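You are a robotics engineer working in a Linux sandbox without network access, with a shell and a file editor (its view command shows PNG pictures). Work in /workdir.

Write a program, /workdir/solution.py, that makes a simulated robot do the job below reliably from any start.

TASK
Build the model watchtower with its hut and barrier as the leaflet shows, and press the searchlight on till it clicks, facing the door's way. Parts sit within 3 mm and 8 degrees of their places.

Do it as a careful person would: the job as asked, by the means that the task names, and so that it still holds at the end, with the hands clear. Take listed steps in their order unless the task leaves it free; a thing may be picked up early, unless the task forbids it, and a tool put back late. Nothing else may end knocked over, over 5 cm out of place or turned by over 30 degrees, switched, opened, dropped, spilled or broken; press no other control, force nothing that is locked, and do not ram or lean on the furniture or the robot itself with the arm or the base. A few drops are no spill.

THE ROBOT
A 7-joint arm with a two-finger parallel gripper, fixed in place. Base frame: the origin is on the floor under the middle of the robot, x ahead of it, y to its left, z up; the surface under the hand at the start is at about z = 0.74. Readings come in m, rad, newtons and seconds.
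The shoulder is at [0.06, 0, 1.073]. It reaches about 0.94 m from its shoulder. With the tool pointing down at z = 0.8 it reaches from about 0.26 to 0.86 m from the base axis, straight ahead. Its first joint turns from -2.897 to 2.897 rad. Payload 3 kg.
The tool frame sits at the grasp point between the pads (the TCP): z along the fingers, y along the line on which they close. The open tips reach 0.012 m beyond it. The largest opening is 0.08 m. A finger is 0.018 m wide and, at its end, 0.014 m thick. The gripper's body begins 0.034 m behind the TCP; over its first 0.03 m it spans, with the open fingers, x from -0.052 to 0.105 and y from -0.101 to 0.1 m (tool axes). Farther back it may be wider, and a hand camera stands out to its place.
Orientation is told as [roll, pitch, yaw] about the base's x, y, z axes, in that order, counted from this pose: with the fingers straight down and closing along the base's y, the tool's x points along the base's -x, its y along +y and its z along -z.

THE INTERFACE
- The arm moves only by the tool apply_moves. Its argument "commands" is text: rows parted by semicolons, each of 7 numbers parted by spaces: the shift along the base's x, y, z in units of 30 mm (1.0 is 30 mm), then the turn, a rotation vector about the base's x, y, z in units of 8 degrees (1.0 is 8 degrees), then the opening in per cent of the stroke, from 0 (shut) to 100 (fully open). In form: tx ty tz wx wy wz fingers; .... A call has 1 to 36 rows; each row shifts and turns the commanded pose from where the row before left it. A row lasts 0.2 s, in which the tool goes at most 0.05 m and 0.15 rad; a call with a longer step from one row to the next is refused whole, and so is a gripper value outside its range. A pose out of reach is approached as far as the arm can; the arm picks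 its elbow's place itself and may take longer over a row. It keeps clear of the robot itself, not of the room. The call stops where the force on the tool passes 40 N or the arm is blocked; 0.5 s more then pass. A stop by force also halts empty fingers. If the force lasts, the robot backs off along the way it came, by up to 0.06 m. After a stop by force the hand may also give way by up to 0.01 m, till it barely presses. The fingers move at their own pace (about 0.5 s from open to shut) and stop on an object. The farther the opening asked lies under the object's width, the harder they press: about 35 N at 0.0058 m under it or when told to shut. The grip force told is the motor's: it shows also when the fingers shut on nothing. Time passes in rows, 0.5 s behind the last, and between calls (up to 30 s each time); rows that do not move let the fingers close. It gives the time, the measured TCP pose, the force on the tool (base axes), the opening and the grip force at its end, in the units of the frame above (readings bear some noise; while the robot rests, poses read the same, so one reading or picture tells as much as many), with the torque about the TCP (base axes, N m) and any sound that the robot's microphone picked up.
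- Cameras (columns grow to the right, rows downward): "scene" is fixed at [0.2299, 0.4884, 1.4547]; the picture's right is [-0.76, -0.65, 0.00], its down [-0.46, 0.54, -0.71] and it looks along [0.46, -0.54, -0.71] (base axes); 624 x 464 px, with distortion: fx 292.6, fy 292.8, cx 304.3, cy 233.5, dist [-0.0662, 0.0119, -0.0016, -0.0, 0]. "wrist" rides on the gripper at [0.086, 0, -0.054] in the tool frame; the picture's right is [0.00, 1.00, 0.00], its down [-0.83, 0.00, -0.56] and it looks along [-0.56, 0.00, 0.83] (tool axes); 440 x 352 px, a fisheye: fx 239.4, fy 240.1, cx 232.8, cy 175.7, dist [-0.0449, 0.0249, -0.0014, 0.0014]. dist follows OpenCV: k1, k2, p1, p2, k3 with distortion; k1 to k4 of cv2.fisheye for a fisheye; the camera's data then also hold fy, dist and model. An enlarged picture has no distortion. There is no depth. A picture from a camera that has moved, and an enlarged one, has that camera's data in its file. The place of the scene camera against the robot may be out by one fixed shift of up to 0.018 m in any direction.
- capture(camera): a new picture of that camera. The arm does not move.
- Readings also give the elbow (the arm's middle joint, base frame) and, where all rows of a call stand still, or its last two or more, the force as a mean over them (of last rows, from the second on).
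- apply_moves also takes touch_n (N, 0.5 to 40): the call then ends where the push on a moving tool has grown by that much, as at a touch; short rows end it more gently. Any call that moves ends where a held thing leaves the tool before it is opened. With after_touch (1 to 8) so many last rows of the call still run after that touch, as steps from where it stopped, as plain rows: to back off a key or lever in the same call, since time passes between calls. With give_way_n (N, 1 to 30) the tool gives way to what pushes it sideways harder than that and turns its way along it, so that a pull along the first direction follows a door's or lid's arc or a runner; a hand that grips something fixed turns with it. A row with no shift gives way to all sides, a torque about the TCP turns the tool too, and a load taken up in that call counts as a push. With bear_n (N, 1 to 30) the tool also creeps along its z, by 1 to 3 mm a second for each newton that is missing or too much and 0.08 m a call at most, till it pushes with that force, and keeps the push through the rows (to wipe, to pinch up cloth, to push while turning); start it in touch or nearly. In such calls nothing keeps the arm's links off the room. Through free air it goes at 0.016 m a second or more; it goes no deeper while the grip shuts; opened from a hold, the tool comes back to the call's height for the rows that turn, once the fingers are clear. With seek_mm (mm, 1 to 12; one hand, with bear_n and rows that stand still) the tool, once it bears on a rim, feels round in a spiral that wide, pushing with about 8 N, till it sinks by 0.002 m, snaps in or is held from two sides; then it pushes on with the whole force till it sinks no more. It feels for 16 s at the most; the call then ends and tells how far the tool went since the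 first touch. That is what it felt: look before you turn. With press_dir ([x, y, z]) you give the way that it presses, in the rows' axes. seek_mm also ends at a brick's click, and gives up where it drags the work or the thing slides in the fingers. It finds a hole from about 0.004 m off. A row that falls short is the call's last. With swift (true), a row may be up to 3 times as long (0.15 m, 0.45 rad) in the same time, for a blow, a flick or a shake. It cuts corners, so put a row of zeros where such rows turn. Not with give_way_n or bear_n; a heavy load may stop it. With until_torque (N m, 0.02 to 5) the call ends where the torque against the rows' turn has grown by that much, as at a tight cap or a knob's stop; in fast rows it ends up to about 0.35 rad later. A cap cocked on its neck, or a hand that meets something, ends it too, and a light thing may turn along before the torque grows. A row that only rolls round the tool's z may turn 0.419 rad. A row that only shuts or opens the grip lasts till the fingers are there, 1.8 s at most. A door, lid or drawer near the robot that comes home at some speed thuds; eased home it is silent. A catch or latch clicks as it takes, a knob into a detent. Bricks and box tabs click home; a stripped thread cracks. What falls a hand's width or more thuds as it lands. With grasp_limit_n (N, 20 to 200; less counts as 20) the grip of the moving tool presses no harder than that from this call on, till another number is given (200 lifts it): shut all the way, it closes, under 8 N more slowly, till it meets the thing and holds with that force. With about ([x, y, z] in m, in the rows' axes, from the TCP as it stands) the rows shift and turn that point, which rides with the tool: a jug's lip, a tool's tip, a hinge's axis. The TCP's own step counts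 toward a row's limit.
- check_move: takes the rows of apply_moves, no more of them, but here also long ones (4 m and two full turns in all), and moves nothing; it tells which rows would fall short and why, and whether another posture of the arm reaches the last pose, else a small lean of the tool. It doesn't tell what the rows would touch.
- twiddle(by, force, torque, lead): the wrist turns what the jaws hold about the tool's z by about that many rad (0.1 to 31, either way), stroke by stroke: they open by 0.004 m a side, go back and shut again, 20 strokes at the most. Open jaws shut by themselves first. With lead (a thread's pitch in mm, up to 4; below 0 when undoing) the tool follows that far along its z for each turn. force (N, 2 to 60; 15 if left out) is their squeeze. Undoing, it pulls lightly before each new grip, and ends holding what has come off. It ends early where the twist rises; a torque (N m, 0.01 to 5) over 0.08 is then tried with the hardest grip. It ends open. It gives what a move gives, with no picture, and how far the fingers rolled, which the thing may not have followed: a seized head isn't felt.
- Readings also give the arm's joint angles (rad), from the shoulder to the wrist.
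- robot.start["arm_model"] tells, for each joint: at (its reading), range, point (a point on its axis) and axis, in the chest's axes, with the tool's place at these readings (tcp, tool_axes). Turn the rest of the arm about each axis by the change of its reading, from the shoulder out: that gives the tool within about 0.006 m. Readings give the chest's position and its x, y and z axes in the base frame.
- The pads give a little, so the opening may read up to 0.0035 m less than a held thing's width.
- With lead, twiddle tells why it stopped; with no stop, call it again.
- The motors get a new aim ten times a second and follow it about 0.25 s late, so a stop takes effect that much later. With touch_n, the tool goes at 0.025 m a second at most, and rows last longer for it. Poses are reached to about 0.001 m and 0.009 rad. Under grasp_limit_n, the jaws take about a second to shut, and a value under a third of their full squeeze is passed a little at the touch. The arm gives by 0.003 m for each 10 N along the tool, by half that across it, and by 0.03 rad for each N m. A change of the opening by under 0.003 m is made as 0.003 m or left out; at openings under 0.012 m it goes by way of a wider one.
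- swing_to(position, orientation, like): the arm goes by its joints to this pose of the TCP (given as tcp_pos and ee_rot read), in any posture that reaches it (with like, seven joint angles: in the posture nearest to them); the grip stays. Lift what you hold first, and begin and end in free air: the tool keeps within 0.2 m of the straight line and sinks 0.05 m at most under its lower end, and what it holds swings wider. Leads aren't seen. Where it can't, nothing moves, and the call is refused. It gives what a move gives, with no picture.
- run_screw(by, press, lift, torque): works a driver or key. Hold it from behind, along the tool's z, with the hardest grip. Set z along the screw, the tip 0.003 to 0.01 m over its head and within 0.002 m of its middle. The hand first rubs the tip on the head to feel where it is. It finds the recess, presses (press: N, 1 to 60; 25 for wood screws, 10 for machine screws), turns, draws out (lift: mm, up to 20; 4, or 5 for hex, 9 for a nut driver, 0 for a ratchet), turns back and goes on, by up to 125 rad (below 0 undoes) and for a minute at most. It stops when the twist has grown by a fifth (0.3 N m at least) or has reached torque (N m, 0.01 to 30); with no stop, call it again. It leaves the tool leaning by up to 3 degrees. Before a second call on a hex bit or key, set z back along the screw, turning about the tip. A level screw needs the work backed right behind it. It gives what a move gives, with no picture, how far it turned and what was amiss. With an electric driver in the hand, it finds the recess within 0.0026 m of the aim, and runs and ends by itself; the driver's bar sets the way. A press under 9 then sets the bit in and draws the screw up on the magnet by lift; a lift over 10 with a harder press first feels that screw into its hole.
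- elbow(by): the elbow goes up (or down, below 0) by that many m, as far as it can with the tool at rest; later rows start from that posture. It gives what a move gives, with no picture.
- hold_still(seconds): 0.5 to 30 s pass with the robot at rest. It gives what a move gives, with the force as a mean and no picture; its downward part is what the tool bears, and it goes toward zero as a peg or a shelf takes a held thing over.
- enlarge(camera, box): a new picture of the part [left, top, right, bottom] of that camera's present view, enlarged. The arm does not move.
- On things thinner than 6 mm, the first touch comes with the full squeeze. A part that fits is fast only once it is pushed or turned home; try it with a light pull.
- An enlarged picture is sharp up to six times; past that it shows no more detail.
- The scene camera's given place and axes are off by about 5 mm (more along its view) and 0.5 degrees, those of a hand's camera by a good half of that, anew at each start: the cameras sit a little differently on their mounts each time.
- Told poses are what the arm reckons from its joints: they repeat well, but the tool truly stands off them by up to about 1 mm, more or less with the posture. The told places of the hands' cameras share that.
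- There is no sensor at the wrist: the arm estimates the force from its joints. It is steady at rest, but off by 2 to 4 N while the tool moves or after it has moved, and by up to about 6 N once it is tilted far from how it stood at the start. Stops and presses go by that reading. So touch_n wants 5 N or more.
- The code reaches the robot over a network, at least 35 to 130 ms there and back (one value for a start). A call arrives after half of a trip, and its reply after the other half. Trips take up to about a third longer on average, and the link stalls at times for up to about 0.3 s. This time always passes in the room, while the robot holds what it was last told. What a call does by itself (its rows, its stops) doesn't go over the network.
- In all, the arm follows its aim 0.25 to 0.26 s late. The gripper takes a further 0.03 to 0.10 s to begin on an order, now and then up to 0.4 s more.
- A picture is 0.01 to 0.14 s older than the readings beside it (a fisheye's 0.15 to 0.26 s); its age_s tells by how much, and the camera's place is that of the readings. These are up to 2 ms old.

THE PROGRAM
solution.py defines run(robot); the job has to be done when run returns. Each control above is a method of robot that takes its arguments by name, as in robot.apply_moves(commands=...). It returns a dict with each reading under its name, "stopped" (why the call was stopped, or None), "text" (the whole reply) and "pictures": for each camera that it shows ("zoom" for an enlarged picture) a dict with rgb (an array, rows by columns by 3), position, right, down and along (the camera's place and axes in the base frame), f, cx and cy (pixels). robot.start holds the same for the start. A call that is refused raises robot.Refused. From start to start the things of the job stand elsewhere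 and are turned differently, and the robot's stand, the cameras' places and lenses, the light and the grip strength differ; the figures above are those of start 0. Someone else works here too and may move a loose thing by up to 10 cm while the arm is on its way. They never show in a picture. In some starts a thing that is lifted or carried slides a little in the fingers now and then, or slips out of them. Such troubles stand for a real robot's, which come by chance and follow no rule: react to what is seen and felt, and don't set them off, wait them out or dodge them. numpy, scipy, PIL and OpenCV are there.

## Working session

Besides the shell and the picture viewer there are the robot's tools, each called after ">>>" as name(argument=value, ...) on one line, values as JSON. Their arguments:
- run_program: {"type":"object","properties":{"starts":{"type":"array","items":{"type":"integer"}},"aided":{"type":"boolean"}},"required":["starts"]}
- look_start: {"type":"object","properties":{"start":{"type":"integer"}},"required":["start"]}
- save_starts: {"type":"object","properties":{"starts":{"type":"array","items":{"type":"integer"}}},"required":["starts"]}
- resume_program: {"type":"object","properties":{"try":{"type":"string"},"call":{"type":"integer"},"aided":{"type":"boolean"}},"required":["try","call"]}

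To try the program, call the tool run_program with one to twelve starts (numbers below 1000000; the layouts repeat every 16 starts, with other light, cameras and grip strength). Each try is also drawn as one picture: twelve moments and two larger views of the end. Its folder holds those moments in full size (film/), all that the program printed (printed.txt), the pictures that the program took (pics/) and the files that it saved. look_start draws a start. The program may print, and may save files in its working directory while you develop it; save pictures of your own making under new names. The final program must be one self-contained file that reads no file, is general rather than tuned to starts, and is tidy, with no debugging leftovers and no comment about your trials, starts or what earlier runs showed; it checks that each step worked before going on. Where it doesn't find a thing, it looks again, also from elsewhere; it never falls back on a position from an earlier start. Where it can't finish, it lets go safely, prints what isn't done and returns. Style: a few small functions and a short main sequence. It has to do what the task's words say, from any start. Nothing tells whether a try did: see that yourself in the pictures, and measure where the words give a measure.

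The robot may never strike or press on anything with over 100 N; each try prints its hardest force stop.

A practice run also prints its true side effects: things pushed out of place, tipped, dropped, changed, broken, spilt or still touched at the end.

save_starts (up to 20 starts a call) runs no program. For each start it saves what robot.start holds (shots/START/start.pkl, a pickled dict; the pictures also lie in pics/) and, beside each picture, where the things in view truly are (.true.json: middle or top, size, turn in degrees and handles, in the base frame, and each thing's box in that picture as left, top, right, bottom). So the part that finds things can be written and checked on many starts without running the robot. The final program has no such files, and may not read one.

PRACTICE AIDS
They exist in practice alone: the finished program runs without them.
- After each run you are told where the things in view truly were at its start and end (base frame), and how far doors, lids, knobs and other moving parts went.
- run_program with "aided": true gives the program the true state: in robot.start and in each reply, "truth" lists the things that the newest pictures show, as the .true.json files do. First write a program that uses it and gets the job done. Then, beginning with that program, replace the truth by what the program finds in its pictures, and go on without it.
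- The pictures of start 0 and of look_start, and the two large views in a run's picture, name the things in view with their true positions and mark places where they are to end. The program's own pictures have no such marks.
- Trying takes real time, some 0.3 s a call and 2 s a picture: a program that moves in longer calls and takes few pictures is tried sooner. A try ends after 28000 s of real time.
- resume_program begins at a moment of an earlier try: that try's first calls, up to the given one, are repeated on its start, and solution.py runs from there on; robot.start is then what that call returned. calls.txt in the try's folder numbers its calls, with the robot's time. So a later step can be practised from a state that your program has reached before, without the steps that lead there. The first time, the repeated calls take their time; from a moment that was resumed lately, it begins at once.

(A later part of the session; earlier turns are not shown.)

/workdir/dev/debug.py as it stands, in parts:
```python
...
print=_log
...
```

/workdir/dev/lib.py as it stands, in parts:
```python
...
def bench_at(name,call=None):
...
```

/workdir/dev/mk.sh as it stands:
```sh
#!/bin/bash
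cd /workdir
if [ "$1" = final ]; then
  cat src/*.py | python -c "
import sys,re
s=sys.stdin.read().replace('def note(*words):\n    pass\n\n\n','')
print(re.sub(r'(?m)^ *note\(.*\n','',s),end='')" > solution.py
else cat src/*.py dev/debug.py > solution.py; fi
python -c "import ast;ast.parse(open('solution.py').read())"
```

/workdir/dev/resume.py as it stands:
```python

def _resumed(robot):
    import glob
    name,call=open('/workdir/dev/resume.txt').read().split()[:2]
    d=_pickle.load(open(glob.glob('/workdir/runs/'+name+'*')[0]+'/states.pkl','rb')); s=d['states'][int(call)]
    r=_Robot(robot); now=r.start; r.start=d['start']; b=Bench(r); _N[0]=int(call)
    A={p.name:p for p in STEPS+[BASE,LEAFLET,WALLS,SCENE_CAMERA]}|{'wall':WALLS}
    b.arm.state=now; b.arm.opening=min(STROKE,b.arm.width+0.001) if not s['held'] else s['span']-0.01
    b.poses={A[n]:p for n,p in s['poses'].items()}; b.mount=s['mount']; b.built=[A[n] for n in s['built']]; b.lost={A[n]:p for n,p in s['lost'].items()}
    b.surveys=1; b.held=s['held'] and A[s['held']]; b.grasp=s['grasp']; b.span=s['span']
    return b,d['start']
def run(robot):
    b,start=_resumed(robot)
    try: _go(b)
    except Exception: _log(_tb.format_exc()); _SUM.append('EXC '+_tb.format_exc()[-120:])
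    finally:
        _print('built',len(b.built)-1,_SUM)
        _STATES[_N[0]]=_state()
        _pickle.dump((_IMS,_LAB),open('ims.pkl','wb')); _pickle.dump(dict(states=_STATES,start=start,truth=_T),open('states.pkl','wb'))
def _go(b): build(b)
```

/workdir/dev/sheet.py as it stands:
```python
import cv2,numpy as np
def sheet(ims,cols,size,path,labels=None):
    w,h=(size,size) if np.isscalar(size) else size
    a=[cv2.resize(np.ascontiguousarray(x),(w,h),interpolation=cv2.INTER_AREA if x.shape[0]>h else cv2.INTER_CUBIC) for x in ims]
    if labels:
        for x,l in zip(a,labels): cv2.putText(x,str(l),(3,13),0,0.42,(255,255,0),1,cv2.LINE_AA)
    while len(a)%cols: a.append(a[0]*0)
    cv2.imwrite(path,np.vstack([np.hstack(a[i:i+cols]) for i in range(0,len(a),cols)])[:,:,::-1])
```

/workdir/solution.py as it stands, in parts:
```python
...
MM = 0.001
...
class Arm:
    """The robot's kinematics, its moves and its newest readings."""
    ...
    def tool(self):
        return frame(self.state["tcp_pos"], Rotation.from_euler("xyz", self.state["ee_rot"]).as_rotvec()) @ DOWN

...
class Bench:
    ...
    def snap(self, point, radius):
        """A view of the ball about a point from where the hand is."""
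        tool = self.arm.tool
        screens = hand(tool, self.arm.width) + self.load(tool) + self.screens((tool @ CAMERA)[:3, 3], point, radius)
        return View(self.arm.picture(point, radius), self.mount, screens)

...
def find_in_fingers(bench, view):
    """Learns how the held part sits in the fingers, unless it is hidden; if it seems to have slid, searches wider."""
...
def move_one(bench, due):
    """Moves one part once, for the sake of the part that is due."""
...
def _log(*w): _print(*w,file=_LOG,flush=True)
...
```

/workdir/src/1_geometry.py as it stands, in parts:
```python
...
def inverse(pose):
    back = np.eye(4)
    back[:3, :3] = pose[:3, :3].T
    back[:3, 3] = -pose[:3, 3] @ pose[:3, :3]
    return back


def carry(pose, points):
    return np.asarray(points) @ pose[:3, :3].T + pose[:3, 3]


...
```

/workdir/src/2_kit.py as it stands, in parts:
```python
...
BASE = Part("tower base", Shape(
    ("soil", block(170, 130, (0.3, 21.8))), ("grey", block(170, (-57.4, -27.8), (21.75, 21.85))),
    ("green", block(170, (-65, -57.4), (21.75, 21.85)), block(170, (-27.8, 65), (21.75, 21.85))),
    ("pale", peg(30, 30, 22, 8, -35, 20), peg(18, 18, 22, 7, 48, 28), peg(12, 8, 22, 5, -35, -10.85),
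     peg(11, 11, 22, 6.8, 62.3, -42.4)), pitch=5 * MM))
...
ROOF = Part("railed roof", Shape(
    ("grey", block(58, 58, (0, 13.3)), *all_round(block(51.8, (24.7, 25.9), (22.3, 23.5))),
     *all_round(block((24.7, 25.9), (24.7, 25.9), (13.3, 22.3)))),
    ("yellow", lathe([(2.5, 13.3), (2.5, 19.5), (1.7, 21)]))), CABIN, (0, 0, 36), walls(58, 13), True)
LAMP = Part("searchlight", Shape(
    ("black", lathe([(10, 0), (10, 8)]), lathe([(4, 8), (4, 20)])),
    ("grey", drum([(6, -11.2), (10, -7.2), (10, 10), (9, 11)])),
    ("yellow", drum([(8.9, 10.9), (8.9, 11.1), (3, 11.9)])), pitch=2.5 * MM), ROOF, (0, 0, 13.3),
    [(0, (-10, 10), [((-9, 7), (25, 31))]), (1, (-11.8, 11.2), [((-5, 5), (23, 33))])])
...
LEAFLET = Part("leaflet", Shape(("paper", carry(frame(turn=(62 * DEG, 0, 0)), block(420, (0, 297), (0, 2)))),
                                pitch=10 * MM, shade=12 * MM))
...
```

```bash
cd /workdir; for r in runs/0{28,33,34,38}_*; do echo "== $r"; grep -E "plan searchlight|left the fingers" $r/log.txt | cut -c1-150; done 2>/dev/null | head -170
```

```text
== runs/028_start128
335 562s plan searchlight STOP grasp [ 9.  -0.3 38. ] z[-0.6  0.  -0.8] x[ 0.8 -0.  -0.6] span23 open39/39 goal[433.4 383.  739.2] up1.0 j3 0.0/0.0 cp
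362 610s plan searchlight FINAL grasp [ 0.  -0.3 27.5] z[-0.2  0.  -1. ] x[ 1.  -0.  -0.2] span23 open39/39 goal[677.2 361.2 960.3] up1.0 j3 0.0/0.0 c
== runs/028_start130
174 299s plan searchlight DRAG grasp [ 7.  -0.3 18.8] z[-0.9  0.5  0.2] x[-0.5 -0.8 -0.3] span42 open56/56 goal[740.3 448.4 750. ] up0.0 j3 0.0/0.0 cp
179 308s plan searchlight DRAG grasp [ 6.8 -9.9 16. ] z[-0.9  0.3  0.1] x[-0.3 -0.9 -0.3] span41 open55/55 goal[744.9 474.1 750.5] up-0.0 j3 0.0/0.0 c
199 339s plan searchlight DRAG grasp [ 7.  -5.  17.7] z[-0.8  0.6  0.2] x[0.6 0.8 0.2] span41 open55/55 goal[700.4 443.5 750. ] up0.0 j3 -0.7/-0.7 cpu
221 376s plan searchlight DRAG grasp [ 6.9 -0.4 19. ] z[-0.9  0.4  0. ] x[-0.4 -0.9 -0. ] span38 open52/52 goal[654.1 418.3 750.2] up-0.0 j3 0.0/0.0 c
489 813s plan searchlight STOP grasp [ 6.  -0.3 23. ] z[-1.  0. -0.] x[ 0. -0. -1.] span23 open39/39 goal[196.3 550.1 751.1] up0.0 j3 0.0/0.0 cpu167
517 869s plan searchlight STOP grasp [ 9.  -0.3 36.5] z[-0.6  0.  -0.8] x[ 0.8 -0.  -0.6] span23 open39/39 goal[237.  529.9 741.1] up1.0 j3 0.0/0.0 cp
543 913s plan searchlight FINAL grasp [ 0.  -0.3 26. ] z[ 0.  0. -1.] x[-1.  0.  0.] span23 open39/39 goal[468.8 556.6 960.3] up1.0 j3 0.0/0.0 cpu174
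== runs/028_start131
338 584s plan searchlight STOP grasp [ 9.  -0.3 38. ] z[-0.6  0.  -0.8] x[ 0.8 -0.  -0.6] span23 open39/39 goal[460.3 350.1 740.7] up1.0 j3 0.0/0.0 cp
365 634s plan searchlight FINAL grasp [ 0.  -0.3 27.5] z[-0.2  0.  -1. ] x[-1.   0.   0.2] span23 open39/39 goal[673.1 151.9 960.3] up1.0 j3 0.0/0.0 c
== runs/028_start133
329 539s plan searchlight STOP grasp [ 9.  -0.3 32. ] z[-0.9  0.  -0.5] x[-0.5  0.   0.9] span23 open39/39 goal[ 563.1 -137.6  742.3] up1.0 j3 0.0/0.0
356 582s plan searchlight FINAL grasp [ 0.  -0.3 27.5] z[-0.2  0.  -1. ] x[-1.   0.   0.2] span23 open39/39 goal[572.9 213.9 960.3] up1.0 j3 0.0/0.0 c
== runs/028_start134
472 760s plan searchlight STOP grasp [ 9.  -0.3 38. ] z[-0.6  0.  -0.8] x[ 0.8 -0.  -0.6] span23 open39/39 goal[542.2 208.2 740.5] up1.0 j3 0.0/0.0 cp
502 802s plan searchlight FINAL grasp [ 0.  -0.3 27.5] z[-0.2  0.  -1. ] x[-1.   0.   0.2] span23 open39/39 goal[520.4 408.8 960.3] up1.0 j3 0.0/0.0 c
== runs/028_start136
115 218s TROUBLE the railed roof left the fingers
Trying anew: the railed roof left the fingers.
== runs/028_start137
369 650s plan searchlight STOP grasp [ 6.  -0.3 23. ] z[-1.  0. -0.] x[-0.  0.  1.] span23 open39/39 goal[452.8 386.8 751.2] up0.0 j3 0.7/0.7 cpu135
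398 716s plan searchlight STOP grasp [ 9.  -0.3 36.5] z[-0.6  0.  -0.8] x[ 0.8 -0.  -0.6] span23 open39/39 goal[573.8   6.8 741.2] up1.0 j3 0.0/0.0 cp
426 769s plan searchlight FINAL grasp [ 0.  -0.3 27.5] z[-0.2  0.  -1. ] x[-1.   0.   0.2] span23 open39/39 goal[533.5 200.  960.3] up1.0 j3 0.0/0.0 c
== runs/028_start138
199 357s TROUBLE the slit storey left the fingers
Trying anew: the slit storey left the fingers.
371 634s plan searchlight STOP grasp [ 9.  -0.3 32. ] z[-0.9  0.  -0.5] x[-0.5  0.   0.9] span23 open39/39 goal[402.6 416.6 740.7] up1.0 j3 1.2/0.0 cp
399 712s plan searchlight FINAL grasp [ 0.  -0.3 27.5] z[-0.2  0.  -1. ] x[-1.   0.   0.2] span23 open39/39 goal[559.4 256.9 960.3] up1.0 j3 0.0/0.0 c
== runs/028_start140
366 617s plan searchlight STOP grasp [ 9.  -0.3 38. ] z[-0.6  0.  -0.8] x[ 0.8 -0.  -0.6] span23 open39/39 goal[ 547.3 -190.3  739.4] up1.0 j3 0.0/0.0
391 654s plan searchlight FINAL grasp [ 0.  -0.3 27.5] z[-0.2  0.  -1. ] x[-1.   0.   0.2] span23 open39/39 goal[524.2 295.1 960.3] up1.0 j3 0.0/0.0 c
== runs/028_start141
345 576s plan searchlight STOP grasp [ 9.  -0.3 36.5] z[-0.6  0.  -0.8] x[ 0.8 -0.  -0.6] span23 open39/39 goal[486.9 316.4 742.1] up1.0 j3 0.0/0.0 cp
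376 629s plan searchlight FINAL grasp [ 0.  -0.3 27.5] z[-0.2  0.  -1. ] x[ 1.  -0.  -0.2] span23 open39/39 goal[390.  622.8 960.3] up1.0 j3 0.0/0.0 c
== runs/033_start200
== runs/033_start201
== runs/033_start202
== runs/033_start203
== runs/033_start204
== runs/033_start205
== runs/033_start206
== runs/033_start207
== runs/033_start208
== runs/033_start209
== runs/033_start210
== runs/033_start211
== runs/034_start201
380 662s plan searchlight STOP grasp [ 6.  -0.3 23. ] z[-1.  0. -0.] x[ 0. -0. -1.] span23 open39/39 goal[421.7 375.3 751.9] up0.0 j3 0.7/0.0 cpu164
411 735s plan searchlight STOP grasp [ 7.5 -0.3 32. ] z[-0.9  0.  -0.5] x[-0.5  0.   0.9] span23 open39/39 goal[570.9  12.3 741.9] up1.0 j3 0.0/0.0 cp
422 759s plan searchlight STOP grasp [ 9.  -0.3 32. ] z[-0.9  0.  -0.5] x[-0.5  0.   0.9] span23 open39/39 goal[570.9  12.3 741.9] up1.0 j3 0.0/0.0 cp
449 811s plan searchlight FINAL grasp [ 0.  -0.3 27.5] z[-0.2  0.  -1. ] x[-1.   0.   0.2] span23 open39/39 goal[533.4 199.1 960.3] up1.0 j3 0.0/0.0 c
457 824s TROUBLE the searchlight left the fingers
Trying anew: the searchlight left the fingers.
486 873s plan searchlight FINAL grasp [ 0.  -0.3 27.5] z[-0.2  0.  -1. ] x[ 1.  -0.  -0.2] span23 open39/39 goal[531.7 201.6 960.3] up1.0 j3 0.0/0.0 c
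== runs/034_start207
384 681s plan searchlight STOP grasp [ 9.  -0.3 38. ] z[-0.6  0.  -0.8] x[ 0.8 -0.  -0.6] span23 open39/39 goal[451.7 361.9 740.6] up1.0 j3 -0.7/0.0 c
414 739s plan searchlight FINAL grasp [ 0.  -0.3 27.5] z[-0.2  0.  -1. ] x[ 1.  -0.  -0.2] span23 open39/39 goal[735.1 280.8 960.3] up1.0 j3 0.0/0.0 c
== runs/038_start212
336 611s plan searchlight STOP grasp [ 9.  -0.3 36.5] z[-0.6  0.  -0.8] x[ 0.8 -0.  -0.6] span23 open39/39 goal[492.5 305.4 742.1] up1.0 j3 0.0/0.0 cp
363 659s plan searchlight FINAL grasp [ 0.  -0.3 27.5] z[-0.2  0.  -1. ] x[-1.   0.   0.2] span23 open39/39 goal[296.7 606.8 960.3] up1.0 j3 0.0/0.0 c
== runs/038_start213
338 601s plan searchlight STOP grasp [ 9.  -0.3 32. ] z[-0.9  0.  -0.5] x[-0.5  0.   0.9] span23 open39/39 goal[575.5 -77.5 741.6] up1.0 j3 0.0/0.0 cp
352 628s TROUBLE the searchlight left the fingers
Trying anew: the searchlight left the fingers.
378 684s plan searchlight STOP grasp [ 6.  -0.3 23. ] z[-1.  0. -0.] x[-0.  0.  1.] span23 open39/39 goal[565.8 -61.5 751.6] up0.0 j3 0.7/0.7 cpu263
406 756s plan searchlight STOP grasp [ 9.  -0.3 36.5] z[-0.6  0.  -0.8] x[ 0.8 -0.  -0.6] span23 open39/39 goal[ 535.8 -217.5  741.6] up1.0 j3 0.0/0.0
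431 800s plan searchlight FINAL grasp [ 0.  -0.3 27.5] z[-0.2  0.  -1. ] x[-1.   0.   0.2] span23 open39/39 goal[574.6 215.2 960.3] up1.0 j3 0.0/0.0 c
== runs/038_start214
== runs/038_start215
235 421s TROUBLE the window storey left the fingers
Trying anew: the window storey left the fingers.
359 653s plan searchlight STOP grasp [ 7.5 -0.3 26. ] z[-1.   0.  -0.2] x[ 0.2 -0.  -1. ] span23 open39/39 goal[463.  323.3 751.8] up0.0 j3 0.0/0.0 cp
385 706s plan searchlight STOP grasp [ 9.  -0.3 36.5] z[-0.6  0.  -0.8] x[ 0.8 -0.  -0.6] span23 open39/39 goal[521.9 264.  741.8] up1.0 j3 0.0/0.0 cp
398 733s TROUBLE the searchlight left the fingers
Trying anew: the searchlight left the fingers.
418 763s plan searchlight STOP grasp [ 0.  -8.5 35.5] z[ 0.   0.6 -0.8] x[-0.  -0.8 -0.6] span20 open36/36 goal[481.8 324.  741.8] up1.0 j3 0.0/0.0 cp
465 846s plan searchlight FINAL grasp [ 0.  -0.3 27.5] z[-0.2  0.  -1. ] x[-1.   0.   0.2] span23 open39/39 goal[503.5  65.7 960.3] up1.0 j3 0.0/0.0 c
475 862s TROUBLE the searchlight left the fingers
Trying anew: the searchlight left the fingers.
498 892s plan searchlight STOP grasp [-7.5 -0.3 39.5] z[ 0.6  0.  -0.8] x[-0.8  0.  -0.6] span23 open39/39 goal[481.8 324.  741.8] up1.0 j3 0.0/-0.7 c
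526 946s plan searchlight FINAL grasp [ 0.  -0.3 27.5] z[-0.2  0.  -1. ] x[ 1.  -0.  -0.2] span23 open39/39 goal[502.6  65.9 960.3] up1.0 j3 0.0/0.0 c
== runs/038_start216
384 637s plan searchlight STOP grasp [ 9.  -0.3 36.5] z[-0.6  0.  -0.8] x[ 0.8 -0.  -0.6] span23 open39/39 goal[454.3 357.1 742.3] up1.0 j3 0.0/0.0 cp
411 694s plan searchlight FINAL grasp [ 0.  -0.3 27.5] z[-0.2  0.  -1. ] x[ 1.  -0.  -0.2] span23 open39/39 goal[591.4 168.8 960.3] up1.0 j3 0.0/0.0 c
== runs/038_start217
371 677s plan searchlight STOP grasp [ 6.  -0.3 23. ] z[-1.  0. -0.] x[ 0. -0. -1.] span23 open39/39 goal[452.9 384.8 750.9] up0.0 j3 0.7/0.7 cpu171
400 744s plan searchlight STOP grasp [ 9.  -0.3 38. ] z[-0.6  0.  -0.8] x[ 0.8 -0.  -0.6] span23 open39/39 goal[573.9   4.8 740.9] up1.0 j3 0.0/0.0 cp
427 799s plan searchlight FINAL grasp [ 0.  -0.3 27.5] z[-0.2  0.  -1. ] x[-1.   0.   0.2] span23 open39/39 goal[535.2 199.5 960.3] up1.0 j3 0.0/0.0 c
== runs/038_start218
393 690s plan searchlight STOP grasp [ 9.  -0.3 38. ] z[-0.6  0.  -0.8] x[ 0.8 -0.  -0.6] span23 open39/39 goal[397.9 423.9 740.2] up1.0 j3 0.0/-1.2 c
425 779s plan searchlight FINAL grasp [ 0.  -0.3 27.5] z[-0.2  0.  -1. ] x[-1.   0.   0.2] span23 open39/39 goal[560.3 258.8 960.3] up1.0 j3 0.0/0.0 c
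== runs/038_start219
311 614s plan searchlight STOP grasp [ 9.  -0.3 32. ] z[-0.9  0.  -0.5] x[-0.5  0.   0.9] span23 open39/39 goal[458.8 354.7 740.8] up1.0 j3 -0.7/0.0 c
323 666s TROUBLE the searchlight left the fingers
Trying anew: the searchlight left the fingers.
== runs/038_start220
348 627s plan searchlight STOP grasp [10.5 -0.3 36.5] z[-0.6  0.  -0.8] x[ 0.8 -0.  -0.6] span23 open39/39 goal[ 532.6 -227.2  741.3] up1.0 j3 0.0/0.0
373 667s plan searchlight FINAL grasp [ 0.  -0.3 27.5] z[-0.2  0.  -1. ] x[ 1.  -0.  -0.2] span23 open39/39 goal[523.5 296.3 960.3] up1.0 j3 0.0/0.0 c
== runs/038_start221
223 396s TROUBLE the pointed roof left the fingers
Trying anew: the pointed roof left the fingers.
410 689s plan searchlight STOP grasp [ 9.  -0.3 36.5] z[-0.6  0.  -0.8] x[ 0.8 -0.  -0.6] span23 open39/39 goal[108.9 574.3 741.1] up1.0 j3 0.0/0.0 cp
424 725s TROUBLE the searchlight left the fingers
Trying anew: the searchlight left the fingers.
442 750s plan searchlight STOP grasp [ 0.  -7.  32.5] z[-0.   0.9 -0.5] x[-0.   0.5  0.9] span20 open36/36 goal[108.9 574.3 741.1] up1.0 j3 -1.2/0.0 c
455 776s TROUBLE the searchlight left the fingers
Trying anew: the searchlight left the fingers.
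472 798s plan searchlight STOP grasp [ 0.  -7.  32.5] z[-0.   0.9 -0.5] x[-0.   0.5  0.9] span20 open36/36 goal[108.9 574.3 741.1] up1.0 j3 -1.2/0.0 c
508 857s plan searchlight STOP grasp [ 0. -7. 34.] z[-0.   0.9 -0.5] x[-0.   0.5  0.9] span20 open36/36 goal[108.9 574.3 741.1] up1.0 j3 -1.2/0.0 cpu1
545 920s plan searchlight STOP grasp [ 0.  -7.  38.5] z[-0.   0.9 -0.3] x[-0.   0.3  0.9] span20 open36/36 goal[108.9 574.3 741.1] up1.0 j3 -1.2/0.0 c
== runs/038_start222
141 259s TROUBLE the door storey left the fingers
Trying anew: the door storey left the fingers.
365 647s plan searchlight STOP grasp [ 9.  -0.3 35. ] z[-0.6  0.  -0.8] x[ 0.8 -0.  -0.6] span23 open39/39 goal[479.  324.3 742.5] up1.0 j3 0.0/0.0 cp
391 693s plan searchlight FINAL grasp [ 0.  -0.3 27.5] z[-0.2  0.  -1. ] x[-1.   0.   0.2] span23 open39/39 goal[651.6 155.  960.3] up1.0 j3 0.0/0.0 c
== runs/038_start223
397 715s plan searchlight STOP grasp [ 9.  -0.3 38. ] z[-0.6  0.  -0.8] x[ 0.8 -0.  -0.6] span23 open39/39 goal[430.8 386.8 739.3] up1.0 j3 -0.7/0.0 c
427 772s plan searchlight FINAL grasp [ 0.  -0.3 27.5] z[-0.2  0.  -1. ] x[ 1.  -0.  -0.2] span23 open39/39 goal[734.6 282.9 960.3] up1.0 j3 0.0/0.0 c
```

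```bash
cd /workdir; awk '$1>=308 && $1<=330 || /^  [#~]3[12]/' runs/038_start219/log.txt | cut -c1-220; echo; sed -n '310,326p' runs/038_start219/calls.txt | cut -c1-260; echo ======; awk '$1>=405 || /^  [#~][45]/' runs/038_start221/log.txt | cut -c1-220 | head -70
```

```text
308 610s after railed roof [ 1.2 -1.3 -0.3] [-0.2 -1.1 -0.7] m0.65/1.00 [750.2 214.4 958.5] T[750 217 959] y-90 t0
311 614s plan searchlight STOP grasp [ 9.  -0.3 32. ] z[-0.9  0.  -0.5] x[-0.5  0.   0.9] span23 open39/39 goal[458.8 354.7 740.8] up1.0 j3 -0.7/0.0 cpu203
316 650s take searchlight [1.  0.4 0.2] [ 0.3 -0.7  0.9] m0.73/0.22 [ 652.3 -165.7  750.2] T[ 651 -164  750] y127 t90
319 656s grip -0.6 24.9 [3.0, -0.4, 0.1]
  #323 swing_to the held thing left the tool; the commanded pose is now the measured one {'heard': 'thud'}
323 666s TROUBLE the searchlight left the fingers
  #324 swing_to None {'heard': 'thud, thud'}
326 679s seen tower base [ 0.1 -0.1  0.6] [ 0.1 -0.2  0.2] m0.86/1.97 [729.3 180.5 755.7] T[729 183 755] y-90 t0
327 679s after railed roof [ 0.3 -0.2 -1.1] [ 0.4 -0.1  0.4] m0.78/0.10 [749.6 215.4 957.7] T[750 217 959] y-90 t0
328 679s after striped barrier [0.4 0.6 0.2] [-0.4  0.1 -0.2] m0.87/0.45 [687.4 146.1 774. ] T[687 148 774] y-90 t0
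329 679s after door stair [ 1.4  1.2 -0.5] [ 0.6 -0.2  0.8] m0.92/0.21 [715.7 216.7 770.4] T[714 218 771] y-90 t0
330 679s after pointed roof [ 3.7  0.  -0.5] [ 0.1 -0.3 -0. ] m0.88/0.29 [760.9 132.6 815. ] T[757 135 815] y0 t0

310 613.9 s swing_to
311 614.0 s enlarge
312 644.8 s apply_moves
313 647.1 s swing_to
314 649.2 s swing_to
315 650.1 s swing_to
316 650.3 s enlarge
317 651.4 s apply_moves
318 654.9 s apply_moves
319 655.9 s apply_moves
320 657.3 s apply_moves
321 661.0 s swing_to
322 663.8 s swing_to
323 666.3 s swing_to
324 677.5 s swing_to
325 679.2 s swing_to
326 679.4 s enlarge
======
  ~124 rows expected [ 1.1  1.6  0.   0.  -0.   1.3 -0.2] got [ 1.1  1.2  0.   0.9  0.   0.9 -0.2] from [ 1.1  1.5  0.   0.4 -0.   1.  -0.2]
Trying anew: the fingers did not close on the railed roof.
  ~154 rows expected [ 1.1  1.6  0.1  0.2 -0.   1.2 -3.3] got [ 1.1  1.3  0.   0.7 -0.   0.9 -3.3] from [ 1.1  1.5  0.1  0.4 -0.   1.  -3.3]
Trying anew: the pointed roof left the fingers.
408 686s after railed roof [ 0.3 -0.2 -0.7] [ 0.6 -0.8 -0.9] m0.72/1.02 [390.2 623.2 958. ] T[390 623 959] y-141 t0
410 689s plan searchlight STOP grasp [ 9.  -0.3 36.5] z[-0.6  0.  -0.8] x[ 0.8 -0.  -0.6] span23 open39/39 goal[108.9 574.3 741.1] up1.0 j3 0.0/0.0 cpu156
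415 702s take searchlight [-0.7  0.7  0. ] [0.2 0.  0.6] m0.87/0.25 [587.5 469.  750.2] T[588 467 750] y-175 t90
418 708s grip -0.6 28.9 [0.4, 0.2, 0.7]
  #424 swing_to the held thing left the tool; the commanded pose is now the measured one {'heard': 'thud, thud'}
424 725s TROUBLE the searchlight left the fingers
Trying anew: the searchlight left the fingers.
428 733s seen tower base [-0.   0.6  0.7] [ 0.2 -0.   0.3] m0.87/1.91 [397.1 584.4 755.8] T[397 583 755] y-50 t0
429 733s after railed roof [ 1.4  1.6 -0.4] [ 0.7 -0.8 -0.6] m0.78/0.46 [391.2 624.9 958.3] T[390 623 959] y-141 t0
430 733s after striped barrier [-0.1  0.6  0.5] [-0.4 -0.1  0.2] m0.87/0.44 [387.2 530.1 774.3] T[387 529 774] y-50 t0
431 733s after door stair [ 0.9  1.6 -1. ] [0.  0.5 0.3] m0.92/0.20 [364.3 602.7 770. ] T[364 600 771] y-50 t0
432 733s after pointed roof [ 1.7  2.2 -1.3] [ 0.5 -0.2  0.1] m0.79/0.35 [451.2 567.2 814.2] T[449 564 815] y-50 t0
442 750s plan searchlight STOP grasp [ 0.  -7.  32.5] z[-0.   0.9 -0.5] x[-0.   0.5  0.9] span20 open36/36 goal[108.9 574.3 741.1] up1.0 j3 -1.2/0.0 cpu172
  #445 swing_to REFUSED it found no way there; nothing moved {'position': [0.06428435567627176, 0.7163187747129077, 0.8297878912293809], 'orientation': [0.00012461906870067652, -0.4727652226232091, -0.41259903267440734],
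  #447 swing_to REFUSED it found no way there; nothing moved {'position': [0.06428435567627176, 0.7163187747129077, 0.8121287650926607], 'orientation': [0.00012461906870067652, -0.4727652226232091, -0.41259903267440734],
449 765s take searchlight [ 0.3 -0.  -0. ] [-0.2 -0.4  0.3] m0.91/0.24 [101.6 700.  751.2] T[102 699 751] y66 t87
452 771s grip -1.0 29.2 [-0.8, -1.7, 0.4]
  #454 swing_to REFUSED it found no way there; nothing moved {'position': [0.07918817213348646, 0.6304665533065615, 0.9244703470635482], 'orientation': [-0.0030000000000000027, -0.4849999999999999, -0.403], 'like': [2.23
  #455 apply_moves stopped in row 6: the held thing left the tool; the commanded pose is now the measured one 
455 776s TROUBLE the searchlight left the fingers
Trying anew: the searchlight left the fingers.
458 779s seen tower base [ 0.9 -1.4  0. ] [0.  0.  0.4] m0.90/1.91 [398.  582.4 755.2] T[397 583 755] y-50 t0
459 779s after railed roof [ 1.3  1.8 -0.7] [ 0.6 -0.6 -0.7] m0.80/0.40 [391.2 625.1 958. ] T[390 623 959] y-141 t0
460 779s after striped barrier [-0.3  0.6  0.1] [-0.3 -0.1  0.1] m0.88/0.44 [387.  530.2 774. ] T[387 529 774] y-50 t0
461 779s after door stair [ 0.5  1.6 -0.8] [0.3 0.4 0.3] m0.91/0.20 [363.8 602.6 770.3] T[364 600 771] y-50 t0
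462 779s after pointed roof [ 1.3  2.2 -1.2] [ 0.6 -0.3  0.1] m0.81/0.35 [450.7 567.2 814.3] T[449 564 815] y-50 t0
472 798s plan searchlight STOP grasp [ 0.  -7.  32.5] z[-0.   0.9 -0.5] x[-0.   0.5  0.9] span20 open36/36 goal[108.9 574.3 741.1] up1.0 j3 -1.2/0.0 cpu184
  #475 swing_to REFUSED it found no way there; nothing moved {'position': [0.07002865807696029, 0.702977876896351, 0.8298624691940177], 'orientation': [-0.0015810774609202327, -0.47459576462872, -0.6033842016723332], 'li
478 811s take searchlight [-0.6 -0.4 -0.1] [-0.4 -0.2  0.4] m0.90/0.24 [102.7 679.3 751.2] T[103 679 751] y55 t87
481 816s grip -1.0 29.3 [0.3, -2.5, 0.7]
  #483 swing_to REFUSED it found no way there; nothing moved {'position': [0.08231844523958301, 0.6125277160405809, 0.924], 'orientation': [-0.008999999999999897, -0.482, -0.5950000000000001], 'like': [2.4805802909833914
  #484 apply_moves None {'out of reach, approached as far as the arm can': "row 8 (row 8: the arm would meet the robot's body; short by 0.008 m and 0.0 rad)"}
  #485 swing_to REFUSED it found no way there; nothing moved {'position': [0.0696701979544648, 0.7026360681244775, 0.834], 'orientation': [-0.008999999999999897, -0.482, -0.5950000000000001], 'like': [2.271372154787499, 
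490 834s TROUBLE the arm stopped: it fell short
Trying anew: the arm stopped: it fell short.
494 839s seen tower base [0.3 0.1 0.6] [ 0.4 -0.1  0.1] m0.87/1.90 [397.4 583.8 755.8] T[397 583 755] y-50 t0
495 839s after railed roof [ 1.3  1.5 -0.6] [ 0.4 -0.4 -0.6] m0.78/0.88 [391.3 624.9 958.1] T[390 623 959] y-141 t0
496 839s after striped barrier [0.3 1.1 0.5] [ 0.3 -0.7  0.5] m0.87/0.45 [387.3 530.4 774.4] T[387 529 774] y-50 t0
497 839s after door stair [-0.   1.2  0.5] [0.6 0.9 0.9] m0.85/0.26 [363.4 602.1 771.5] T[364 600 771] y-50 t0
498 839s after pointed roof [ 2.   2.4 -1.7] [ 0.6 -0.2  0.1] m0.81/0.35 [451.4 567.3 813.8] T[449 564 815] y-50 t0
508 857s plan searchlight STOP grasp [ 0. -7. 34.] z[-0.   0.9 -0.5] x[-0.   0.5  0.9] span20 open36/36 goal[108.9 574.3 741.1] up1.0 j3 -1.2/0.0 cpu198
  #511 swing_to REFUSED it found no way there; nothing moved {'position': [0.0678195952654905, 0.7033892642192593, 0.830727829122295], 'orientation': [0.020493583338473786, -0.4557783167117526, -0.6251769255556419], 'lik
  ~512 rows expected [ 2.   1.  -0.6  1.2  0.1  1.3  2.2] got [ 2.2  1.2 -0.8  1.2  0.4  1.3  2.1] from [ 1.7  0.7 -0.6  1.6  0.4  1.3  1. ]
  #513 swing_to REFUSED it found no way there; nothing moved {'position': [0.0678195952654905, 0.7033892642192593, 0.8131228751709653], 'orientation': [0.020493583338473786, -0.4557783167117526, -0.6251769255556419], 'li
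515 874s take searchlight [ 0.9 -1.1  0.1] [-1.1 -0.8  0.5] m0.90/0.24 [102.7 679.5 751.3] T[103 679 751] y55 t87
518 880s grip -1.0 28.6 [-0.3, -1.4, 1.0]
  #520 swing_to REFUSED it found no way there; nothing moved {'position': [0.08050550308701299, 0.6135535683774346, 0.9234771108363017], 'orientation': [0.01799999999999996, -0.47499999999999964, -0.6129999999999998], 'l
  #521 apply_moves None {'out of reach, approached as far as the arm can': "row 7 (row 7: the arm would meet the robot's body; short by 0.011 m and 0.0 rad)"}
  #522 swing_to REFUSED it found no way there; nothing moved {'position': [0.06724035368047021, 0.7030627424328902, 0.8334999999999998], 'orientation': [0.017999999999999794, -0.47299999999999964, -0.6139999999999995], '
527 897s TROUBLE the arm stopped: it fell short
Trying anew: the arm stopped: it fell short.
531 902s seen tower base [ 0.3 -0.8  0.5] [ 0.2  0.  -0.2] m0.90/1.90 [397.5 582.9 755.7] T[397 583 755] y-50 t0
532 902s after railed roof [ 1.3  1.6 -0.6] [ 0.4 -0.5 -0.7] m0.77/0.87 [391.2 625.  958.2] T[390 623 959] y-141 t0
533 902s after striped barrier [-0.1  0.7  0.4] [-0.2 -0.   0.4] m0.88/0.45 [387.1 530.1 774.4] T[387 529 774] y-50 t0
534 902s after door stair [ 0.7  1.7 -0.7] [0.1 0.4 0.3] m0.91/0.20 [364.1 602.8 770.3] T[364 600 771] y-50 t0
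535 902s after pointed roof [ 1.5  2.3 -0.9] [ 0.5 -0.3  0. ] m0.81/0.35 [450.9 567.2 814.6] T[449 564 815] y-50 t0
545 920s plan searchlight STOP grasp [ 0.  -7.  38.5] z[-0.   0.9 -0.3] x[-0.   0.3  0.9] span20 open36/36 goal[108.9 574.3 741.1] up1.0 j3 -1.2/0.0 cpu209
  #548 swing_to REFUSED it found no way there; nothing moved {'position': [0.07190795621950184, 0.7015464876069782, 0.8304377962941708], 'orientation': [0.024759660432194353, -0.3088051683716915, -0.6158348159434008], 'l
  #550 swing_to REFUSED it found no way there; nothing moved {'position': [0.07190795621950184, 0.7015464876069782, 0.8160242276280895], 'orientation': [0.024759660432194353, -0.3088051683716915, -0.6158348159434008], 'l
552 933s take searchlight [-0.4 -0.8  0. ] [-0.6  0.3 -0.7] m0.90/0.25 [103.3 680.8 751.4] T[104 680 751] y54 t87
555 938s grip -1.6 29.1 [0.8, -2.1, 0.1]
  #557 swing_to REFUSED it found no way there; nothing moved {'position': [0.07870158764931245, 0.6185355197319404, 0.9236000000000001], 'orientation': [0.02100000000000002, -0.3089999999999997, -0.6280000000000001], 'li
  #558 apply_moves None {'out of reach, approached as far as the arm can': "row 9 (row 9: the arm would meet the robot's body; short by 0.011 m and 0.0 rad)"}
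  #559 swing_to REFUSED it found no way there; nothing moved {'position': [0.07259798719151167, 0.7025983579933212, 0.8357456861986874], 'orientation': [0.02100000000000002, -0.3089999999999997, -0.6280000000000001], 'li
564 955s TROUBLE the arm stopped: it fell short
Traceback (most recent call last):
```

```bash
cd /workdir; awk '$1>=336 && $1<=354' runs/038_start213/log.txt | cut -c1-200; sed -n '345,353p' runs/038_start213/calls.txt | cut -c1-200; echo =====;  awk '$1>=385 && $1<=400 || $1>=465 && $1<=476' runs/038_start215/log.txt | cut -c1-200; sed -n '392,399p;470,476p' runs/038_start215/calls.txt | cut -c1-200
```

```text
336 598s after railed roof [ 1.3  0.8 -1.2] [ 0.4 -0.7 -0.7] m0.63/1.02 [575.8 215.9 957.6] T[575 215 959] y156 t0
338 601s plan searchlight STOP grasp [ 9.  -0.3 32. ] z[-0.9  0.  -0.5] x[-0.5  0.   0.9] span23 open39/39 goal[575.5 -77.5 741.6] up1.0 j3 0.0/0.0 cpu141
344 612s take searchlight [-1.5  0.3  0.2] [-0.3 -0.1 -0.2] m0.81/0.22 [664.6  60.5 750.3] T[665  60 750] y-73 t90
347 618s grip -0.6 32.8 [-0.3, 0.5, -0.1]
352 628s TROUBLE the searchlight left the fingers
345 613.7 s apply_moves
346 617.3 s apply_moves
347 618.3 s apply_moves
348 619.8 s apply_moves
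349 622.3 s apply_moves
350 624.3 s swing_to
351 626.3 s swing_to
352 628.1 s swing_to
353 630.1 s swing_to
=====
385 706s plan searchlight STOP grasp [ 9.  -0.3 36.5] z[-0.6  0.  -0.8] x[ 0.8 -0.  -0.6] span23 open39/39 goal[521.9 264.  741.8] up1.0 j3 0.0/0.0 cpu165
390 717s take searchlight [ 1.5 -1.  -0.1] [ 0.   0.3 -0. ] m0.86/0.25 [483.5 322.7 751.6] T[483 324 750] y-73 t90
393 722s grip -1.0 43.3 [-0.6, -0.9, -3.1]
398 733s TROUBLE the searchlight left the fingers
465 846s plan searchlight FINAL grasp [ 0.  -0.3 27.5] z[-0.2  0.  -1. ] x[-1.   0.   0.2] span23 open39/39 goal[503.5  65.7 960.3] up1.0 j3 0.0/0.0 cpu195
469 851s take searchlight [0.5 0.1 0. ] [-0.   0.   0.2] m0.81/0.22 [478.1 321.6 759. ] T[478 321 759] y34 t0
472 857s grip 0.2 42.7 [-1.0, 0.2, 0.3]
475 862s TROUBLE the searchlight left the fingers
392 721.4 s apply_moves
393 722.5 s apply_moves
394 723.9 s apply_moves
395 726.5 s apply_moves
396 728.9 s swing_to
397 731.3 s swing_to
398 732.9 s swing_to
399 735.0 s swing_to
470 853.0 s apply_moves
471 856.2 s apply_moves
472 857.2 s apply_moves
473 858.7 s apply_moves
474 860.4 s apply_moves
475 861.8 s swing_to
476 863.8 s apply_moves
```

```bash
cd /workdir; grep -h "left the\|slid too" runs/033_*/printed.txt | sort | uniq -c; grep -c "left the" runs/033_*/printed.txt; for r in runs/0{28,34,38}_*; do awk -v r=$r '/ plan /{p=$0; n=0} / grip /{g=$2; gl=$4" "$5} /TROUBLE.*left the/{print r, g, $2, gl, $0}' $r/log.txt; done; echo; for r in runs/0{28,34,38}_*; do awk -v r=$r '/ plan searchlight/{p=$5" "$7" "$8" "$9" "$10; n=0} / grip /{gl=$4" "$5} / held searchlight/{if(n++==0) print substr(r,6), p, "|", gl, "|", $0}' $r/log.txt; done | sed 's/held searchlight//' | cut -c1-150
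```

```text
      1 Trying anew: the door storey left the fingers.
      1 Trying anew: the striped barrier left the fingers.
      1 Trying anew: the window storey left the fingers.
runs/033_start200/printed.txt:0
runs/033_start201/printed.txt:0
runs/033_start202/printed.txt:0
runs/033_start203/printed.txt:0
runs/033_start204/printed.txt:0
runs/033_start205/printed.txt:0
runs/033_start206/printed.txt:0
runs/033_start207/printed.txt:2
runs/033_start208/printed.txt:0
runs/033_start209/printed.txt:1
runs/033_start210/printed.txt:0
runs/033_start211/printed.txt:0
runs/028_start136 217s 218s -0.7 27.1 115 218s TROUBLE the railed roof left the fingers
runs/028_start138 354s 357s 0.1 30.0 199 357s TROUBLE the slit storey left the fingers
runs/034_start201 823s 824s 0.1 25.8 457 824s TROUBLE the searchlight left the fingers
runs/038_start213 618s 628s -0.6 32.8 352 628s TROUBLE the searchlight left the fingers
runs/038_start215 420s 421s 0.0 42.8 235 421s TROUBLE the window storey left the fingers
runs/038_start215 722s 733s -1.0 43.3 398 733s TROUBLE the searchlight left the fingers
runs/038_start215 857s 862s 0.2 42.7 475 862s TROUBLE the searchlight left the fingers
runs/038_start219 656s 666s -0.6 24.9 323 666s TROUBLE the searchlight left the fingers
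runs/038_start221 395s 396s -0.9 28.9 223 396s TROUBLE the pointed roof left the fingers
runs/038_start221 708s 725s -0.6 28.9 424 725s TROUBLE the searchlight left the fingers
runs/038_start221 771s 776s -1.0 29.2 455 776s TROUBLE the searchlight left the fingers
runs/038_start222 258s 259s 0.0 39.3 141 259s TROUBLE the door storey left the fingers

028_start128 STOP [ 9. -0.3 38. | -1.2 44.1 | 349 590s  [-1.6  1.5  1.6] [ 0.7 -0.9  0. ] m0.76/0.19
028_start128 FINAL [ 0. -0.3 27.5] | 0.0 43.6 | 377 636s  [-0.3  0.2  0.5] [ 0.6 -0.4 -0.1] m0.78/0.20
028_start130 STOP [ 6. -0.3 23. | -0.5 30.5 | 502 848s  [0.5 1.9 1.1] [-0.  -1.  -0.3] m0.82/0.16
028_start130 STOP [ 9. -0.3 36.5] | -0.8 30.9 | 530 892s  [0.1 1.6 0.1] [-0.8 -0.2  0.2] m0.80/0.18
028_start130 FINAL [ 0. -0.3 26. | 0.1 31.1 | 555 931s  [-1.   0.6  0.9] [ 0.   0.1 -0. ] m0.81/0.21
028_start131 STOP [ 9. -0.3 38. | -0.9 36.9 | 352 612s  [-0.5 -0.6  1.9] [-0.1  0.9 -0.2] m0.75/0.15
028_start131 FINAL [ 0. -0.3 27.5] | 0.2 36.9 | 377 653s  [-0.1 -1.7  1. ] [-0.5 -0.2 -0. ] m0.80/0.19
028_start133 STOP [ 9. -0.3 32. | -0.7 31.3 | 345 567s  [-0.7  0.5  1.4] [ 0.  -0.7  0. ] m0.84/0.13
028_start133 FINAL [ 0. -0.3 27.5] | 0.2 31.2 | 367 597s  [-0.8  1.1  1. ] [-0.  -0.3  0.1] m0.76/0.19
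028_start134 STOP [ 9. -0.3 38. | -1.1 45.1 | 488 787s  [-0.  -0.6 -0.4] [-0.7  0.8  0. ] m0.78/0.16
028_start134 FINAL [ 0. -0.3 27.5] | 0.2 44.8 | 513 819s  [-2.   0.3  0.6] [0.  0.4 0.1] m0.72/0.23
028_start137 STOP [ 6. -0.3 23. | -0.5 36.4 | 381 688s  [-0.3  0.9  1. ] [-0.   0.4  0.1] m0.78/0.20
028_start137 STOP [ 9. -0.3 36.5] | -1.0 35.8 | 412 746s  [-1.9  0.1  0.1] [-0.   1.5 -0. ] m0.78/0.18
028_start137 FINAL [ 0. -0.3 27.5] | 0.1 35.6 | 439 790s  [-1.1  0.6  1.2] [0.1 0.3 0. ] m0.81/0.19
028_start138 STOP [ 9. -0.3 32. | -0.5 30.3 | 388 696s  [-0.4 -2.2 -3.5] [ 0.2  0.5 -0. ] m0.74/0.15
028_start138 FINAL [ 0. -0.3 27.5] | 0.1 30.5 | 412 733s  [-0.7 -1.3  0.5] [ 0.3 -0.2  0.1] m0.79/0.16
028_start140 STOP [ 9. -0.3 38. | -0.9 34.5 | 380 640s  [-0.5 -0.4  0.5] [ 0.6  0.2 -0.1] m0.76/0.16
028_start140 FINAL [ 0. -0.3 27.5] | 0.1 35.0 | 404 673s  [0.3 0.1 0.6] [-0.  -0.4 -0. ] m0.79/0.16
028_start141 STOP [ 9. -0.3 36.5] | -0.7 44.0 | 361 606s  [0.3 0.5 0.7] [-0.2 -0.6  0.1] m0.78/0.18
028_start141 FINAL [ 0. -0.3 27.5] | 0.2 44.4 | 387 646s  [-0.5  1.4  0.6] [ 0.8 -0.1 -0.1] m0.84/0.19
034_start201 STOP [ 6. -0.3 23. | -0.5 26.0 | 394 708s  [-0.1 -1.1  0.6] [-0.5  0.3  0. ] m0.86/0.16
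034_start201 STOP [ 9. -0.3 32. | -0.5 25.7 | 438 796s  [-3.3 -0.3  0.5] [0.1 1.2 0.1] m0.85/0.12
034_start201 FINAL [ 0. -0.3 27.5] | 0.1 25.4 | 499 895s  [-1.4 -0.9  0.5] [ 0.  -0.3 -0.1] m0.82/0.23
034_start207 STOP [ 9. -0.3 38. | -0.9 30.2 | 400 717s  [ 0.8 -0.1  0.4] [ 0.3  0.5 -0.1] m0.71/0.16
034_start207 FINAL [ 0. -0.3 27.5] | 0.2 29.7 | 429 765s  [ 1.2 -0.7 -0.3] [ 0.5 -0.3 -0.1] m0.75/0.23
038_start212 STOP [ 9. -0.3 36.5] | -0.8 35.6 | 352 642s  [-1.3  0.6  2.4] [-1.7  2.5  0.1] m0.76/0.18
038_start212 FINAL [ 0. -0.3 27.5] | 0.3 36.2 | 375 678s  [0.  1.7 0.4] [ 0.2 -0.1  0.1] m0.80/0.18
038_start213 STOP [ 6. -0.3 23. | -0.6 32.9 | 392 736s  [0.5 0.2 1. ] [0.  0.1 0.8] m0.69/0.20
038_start213 STOP [ 9. -0.3 36.5] | -1.0 32.7 | 421 785s  [1.4 2.  0.7] [0.1 0.2 0.1] m0.66/0.20
038_start213 FINAL [ 0. -0.3 27.5] | 0.1 33.0 | 442 817s  [0.4 1.9 1.1] [ 0.2 -0.3  0.1] m0.72/0.22
038_start215 STOP [ 7.5 -0.3 26. | -0.8 42.9 | 371 685s  [ 0.1 -0.7 -0.8] [-0.  -0.5  0. ] m0.87/0.17
038_start215 STOP [ 0. -8.5 35.5] | -1.5 43.3 | 431 790s  [ 2.2  0.9 -0.2] [-1.  -1.  -0.1] m0.55/0.24
038_start215 STOP [-7.5 -0.3 39.5] z[ | -1.0 42.7 | 514 927s  [1.5 0.5 0. ] [ 0.9 -0.4  0.1] m0.78/0.17
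038_start215 FINAL [ 0. -0.3 27.5] | 0.2 42.8 | 537 963s  [0.5 2.2 0.4] [0.5 0.2 0.1] m0.68/0.24
038_start216 STOP [ 9. -0.3 36.5] | -0.7 38.8 | 399 677s  [-0.4  0.7  1.3] [-1.3  1.8 -0. ] m0.79/0.18
038_start216 FINAL [ 0. -0.3 27.5] | 0.2 39.1 | 425 715s  [-1.4  0.7  0.8] [-0.3  0.3  0.1] m0.75/0.22
038_start217 STOP [ 6. -0.3 23. | -0.4 27.7 | 384 720s  [ 0.5  1.2 -0.3] [-0.  -0.3 -0.3] m0.84/0.17
038_start217 STOP [ 9. -0.3 38. | -0.8 28.1 | 414 776s  [0.6 0.7 1.3] [-0.4  1.1  0.1] m0.83/0.17
038_start217 FINAL [ 0. -0.3 27.5] | 0.3 28.8 | 440 821s  [0.6 1.4 1.1] [-0.2  0.3  0.1] m0.80/0.17
038_start218 STOP [ 9. -0.3 38. | -0.9 34.8 | 411 756s  [-0.6  1.2  0.7] [-0.8 -1.   0. ] m0.77/0.15
038_start218 FINAL [ 0. -0.3 27.5] | 0.2 35.3 | 437 798s  [-1.2  1.1  0.9] [-0.2  0.1 -0.1] m0.72/0.22
038_start220 STOP [10.5 -0.3 36.5] z[-0.6 | -1.0 32.9 | 362 651s  [-0.5  1.3 -0.6] [ 0.5  0.2 -0.1] m0.68/0.21
038_start220 FINAL [ 0. -0.3 27.5] | -0.3 32.8 | 385 685s  [1.2 1.7 1. ] [0.5 0.6 0.3] m0.76/0.23
038_start222 STOP [ 9. -0.3 35. | -0.9 38.9 | 381 678s  [-0.7 -0.9  0.1] [-1.1  1.3  0.1] m0.76/0.15
038_start222 FINAL [ 0. -0.3 27.5] | 0.2 39.1 | 402 710s  [-0.5  1.3  0.6] [-0.1  0.1 -0.1] m0.70/0.22
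038_start223 STOP [ 9. -0.3 38. | -1.2 41.2 | 413 750s  [-0.9  0.6  1.6] [-0.6  1.4 -0.1] m0.78/0.15
038_start223 FINAL [ 0. -0.3 27.5] | -0.3 41.4 | 443 798s  [1.2 2.1 1.1] [ 0.7 -0.2  0. ] m0.82/0.19
```

```bash
cd /workdir; ls runs/038_start219 | head -20; ls runs/038_start219/film | head -20; cat > tmp/l1.py <<'E'
import sys; sys.path.insert(0,'/workdir/dev')
from lib import *
for run,call,c2 in (('038_start219',311,323),('038_start213',338,352),('038_start215',385,398),('038_start221',410,424)):
    b=bench_at(run,call); 
    b2=bench_at(run,c2); t=b2.arm.tool
    print(run,'lamp',b.poses[LAMP][:3,3],'drop at',t[:3,3],'z',t[:3,2],'x',t[:3,0],'j',b2.arm.joints, 'leaflet frame',carry(inverse(b.poses[LEAFLET]),t[:3,3]))
    print('   base',b.poses[BASE][:3,3], 'tower', b.poses[ROOF][:3,3])
E
OMP_NUM_THREADS=1 python tmp/l1.py; for r in runs/0{28,34,38}_*; do awk -v r=$r '/ plan /{n=0} / held /{if(n++==0) print substr(r,6), $0}' $r/log.txt; done | tr -d '[]' | awk '{k=NF; x=$(k-6);y=$(k-5);z=$(k-4); d=sqrt(x*x+y*y+z*z); a=sqrt($(k-3)^2+$(k-2)^2+$(k-1)^2); n++; if(d>4||a>4) print} END{print n}'
```

```text
calls.txt
film
film.png
ims.pkl
log.txt
pics
printed.txt
solution.py
states.pkl
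00_0s.png
01_38s.png
02_82s.png
03_113s.png
04_164s.png
05_263s.png
06_383s.png
07_537s.png
08_754s.png
09_883s.png
10_1034s.png
11_1208s.png
038_start219 lamp [ 0.67 -0.16  0.75] drop at [0.39 0.36 0.94] z [ 0.11 -0.86 -0.5 ] x [ 0.07 -0.5   0.87] j [ 1.05  0.52  0.01  1.79 -0.56  1.75 -0.47] leaflet frame [-0.21 -0.44  0.2 ]
   base [0.73 0.18 0.74] tower [0.75 0.22 0.95]
038_start213 lamp [0.65 0.06 0.75] drop at [ 0.64 -0.04  0.89] z [-0.75 -0.31 -0.59] x [-0.42 -0.46  0.78] j [ 0.04  0.93  0.    1.17 -0.3   1.94 -0.59] leaflet frame [ 0.17 -0.2   0.15]
   base [0.6  0.18 0.74] tower [0.57 0.22 0.95]
038_start215 lamp [0.46 0.32 0.75] drop at [0.55 0.29 0.89] z [-0.57 -0.23 -0.79] x [ 0.8  -0.36 -0.48] j [ 0.48  0.7   0.04  1.49  0.06  1.61 -2.34] leaflet frame [-0.13 -0.29  0.15]
   base [0.52 0.03 0.74] tower [0.51 0.07 0.95]
038_start221 lamp [0.59 0.49 0.75] drop at [0.12 0.62 1.03] z [-0.13 -0.63 -0.76] x [ 0.14  0.75 -0.64] j [ 1.4   0.91  0.12  0.76 -0.01  2.17 -3.02] leaflet frame [-0.21 -0.37  0.29]
   base [0.4  0.58 0.74] tower [0.39 0.62 0.95]
028_start136 243 430s held door stair -0.4  0.4 -6.5  3.3  1.7 -0.  m0.81/0.17
028_start138 388 696s held searchlight -0.4 -2.2 -3.5  0.2  0.5 -0.  m0.74/0.15
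028_start140 352 594s held railed roof -1.4 -1.1 -4.8 -0.4  0.  -0.2 m0.72/0.94
319
```

```bash
cd /workdir; cat > dev/x_lamp.py <<'E'

_swing=Arm.swing
def _peek(b):
    if b.held and b.arm.width>b.span-6*MM:
        g=b.grasp; m=carry(b.arm.tool@inverse(g),b.held.shape.middle)
        v=b.snap(m,0.035); _log('peek w %.1f'%((b.arm.width-b.span)/MM),'up %.2f'%(b.arm.tool@inverse(g))[2,2],b.arm.tool[:3,3]/MM)
        try: find_in_fingers(b,v)
        except Trouble as t: _log(t)
        _log('   grasp',b.grasp[:3,3]/MM,b.grasp[:3,2]*10); b.grasp=g
def _sw(self,pose,joints):
    _peek(_B[0]); r=_swing(self,pose,joints); return r
Arm.swing=_sw
def _go(b):
    try: move_one(b,LAMP)
    except Trouble as t: _log('TROUBLE',t)
E
echo "038_start219 311" > dev/resume.txt; dev/mk.sh; cat dev/resume.py dev/x_lamp.py >> solution.py
```

```text
(no output)
```

>>> resume_program(try="038_start219", call=311, aided=true)

```text
start 219: the program ran to its end; ended at 667 s after 17 calls; force stops 0; side effects: tower lamp on the floor; picture: runs/039_start219/film.png
truly, at the start (base frame, m): tower base middle [0.729, 0.183, 0.755], turned -90.0 degrees; door storey middle [0.565, -0.144, 0.77], turned -94.0 degrees; slit storey middle [0.563, 0.452, 0.763], turned 146.0 degrees; window storey middle [0.599, 0.092, 0.766], turned -8.0 degrees; tower ledge middle [0.528, 0.339, 0.751], turned -58.0 degrees; lookout cabin middle [0.76, 0.355, 0.762], turned -94.0 degrees; railed roof middle [0.704, 0.017, 0.752], turned -120.0 degrees; door stair middle [0.751, 0.467, 0.749], turned -28.0 degrees; sentry hut middle [0.572, 0.209, 0.764], turned -122.0 degrees; pointed roof middle [0.547, -0.073, 0.751], turned -114.0 degrees; striped barrier middle [0.473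, 0.041, 0.752], turned -29.0 degrees; searchlight middle [0.651, -0.164, 0.75], turned 127.0 degrees
truly, at the end (base frame, m): tower base middle [0.729, 0.183, 0.755], turned -90.0 degrees; door storey middle [0.749, 0.218, 0.792], turned -90.0 degrees; slit storey middle [0.749, 0.218, 0.837], turned 90.0 degrees; window storey middle [0.749, 0.218, 0.878], turned 0.0 degrees; tower ledge middle [0.75, 0.218, 0.908], turned -90.0 degrees; lookout cabin middle [0.75, 0.217, 0.933], turned -90.0 degrees; railed roof middle [0.75, 0.217, 0.959], turned -90.0 degrees; door stair middle [0.714, 0.218, 0.771], turned -90.0 degrees; sentry hut middle [0.757, 0.135, 0.786], turned -90.0 degrees; pointed roof middle [0.757, 0.135, 0.815], turned 0.0 degrees; striped barrier middle [0.687, 0.148, 0.774], turned -90.0 degrees; searchlight middle [0.389, 0.385, 0.79], turned 86.0 degrees
built 10 ['stop:searchlight']
```

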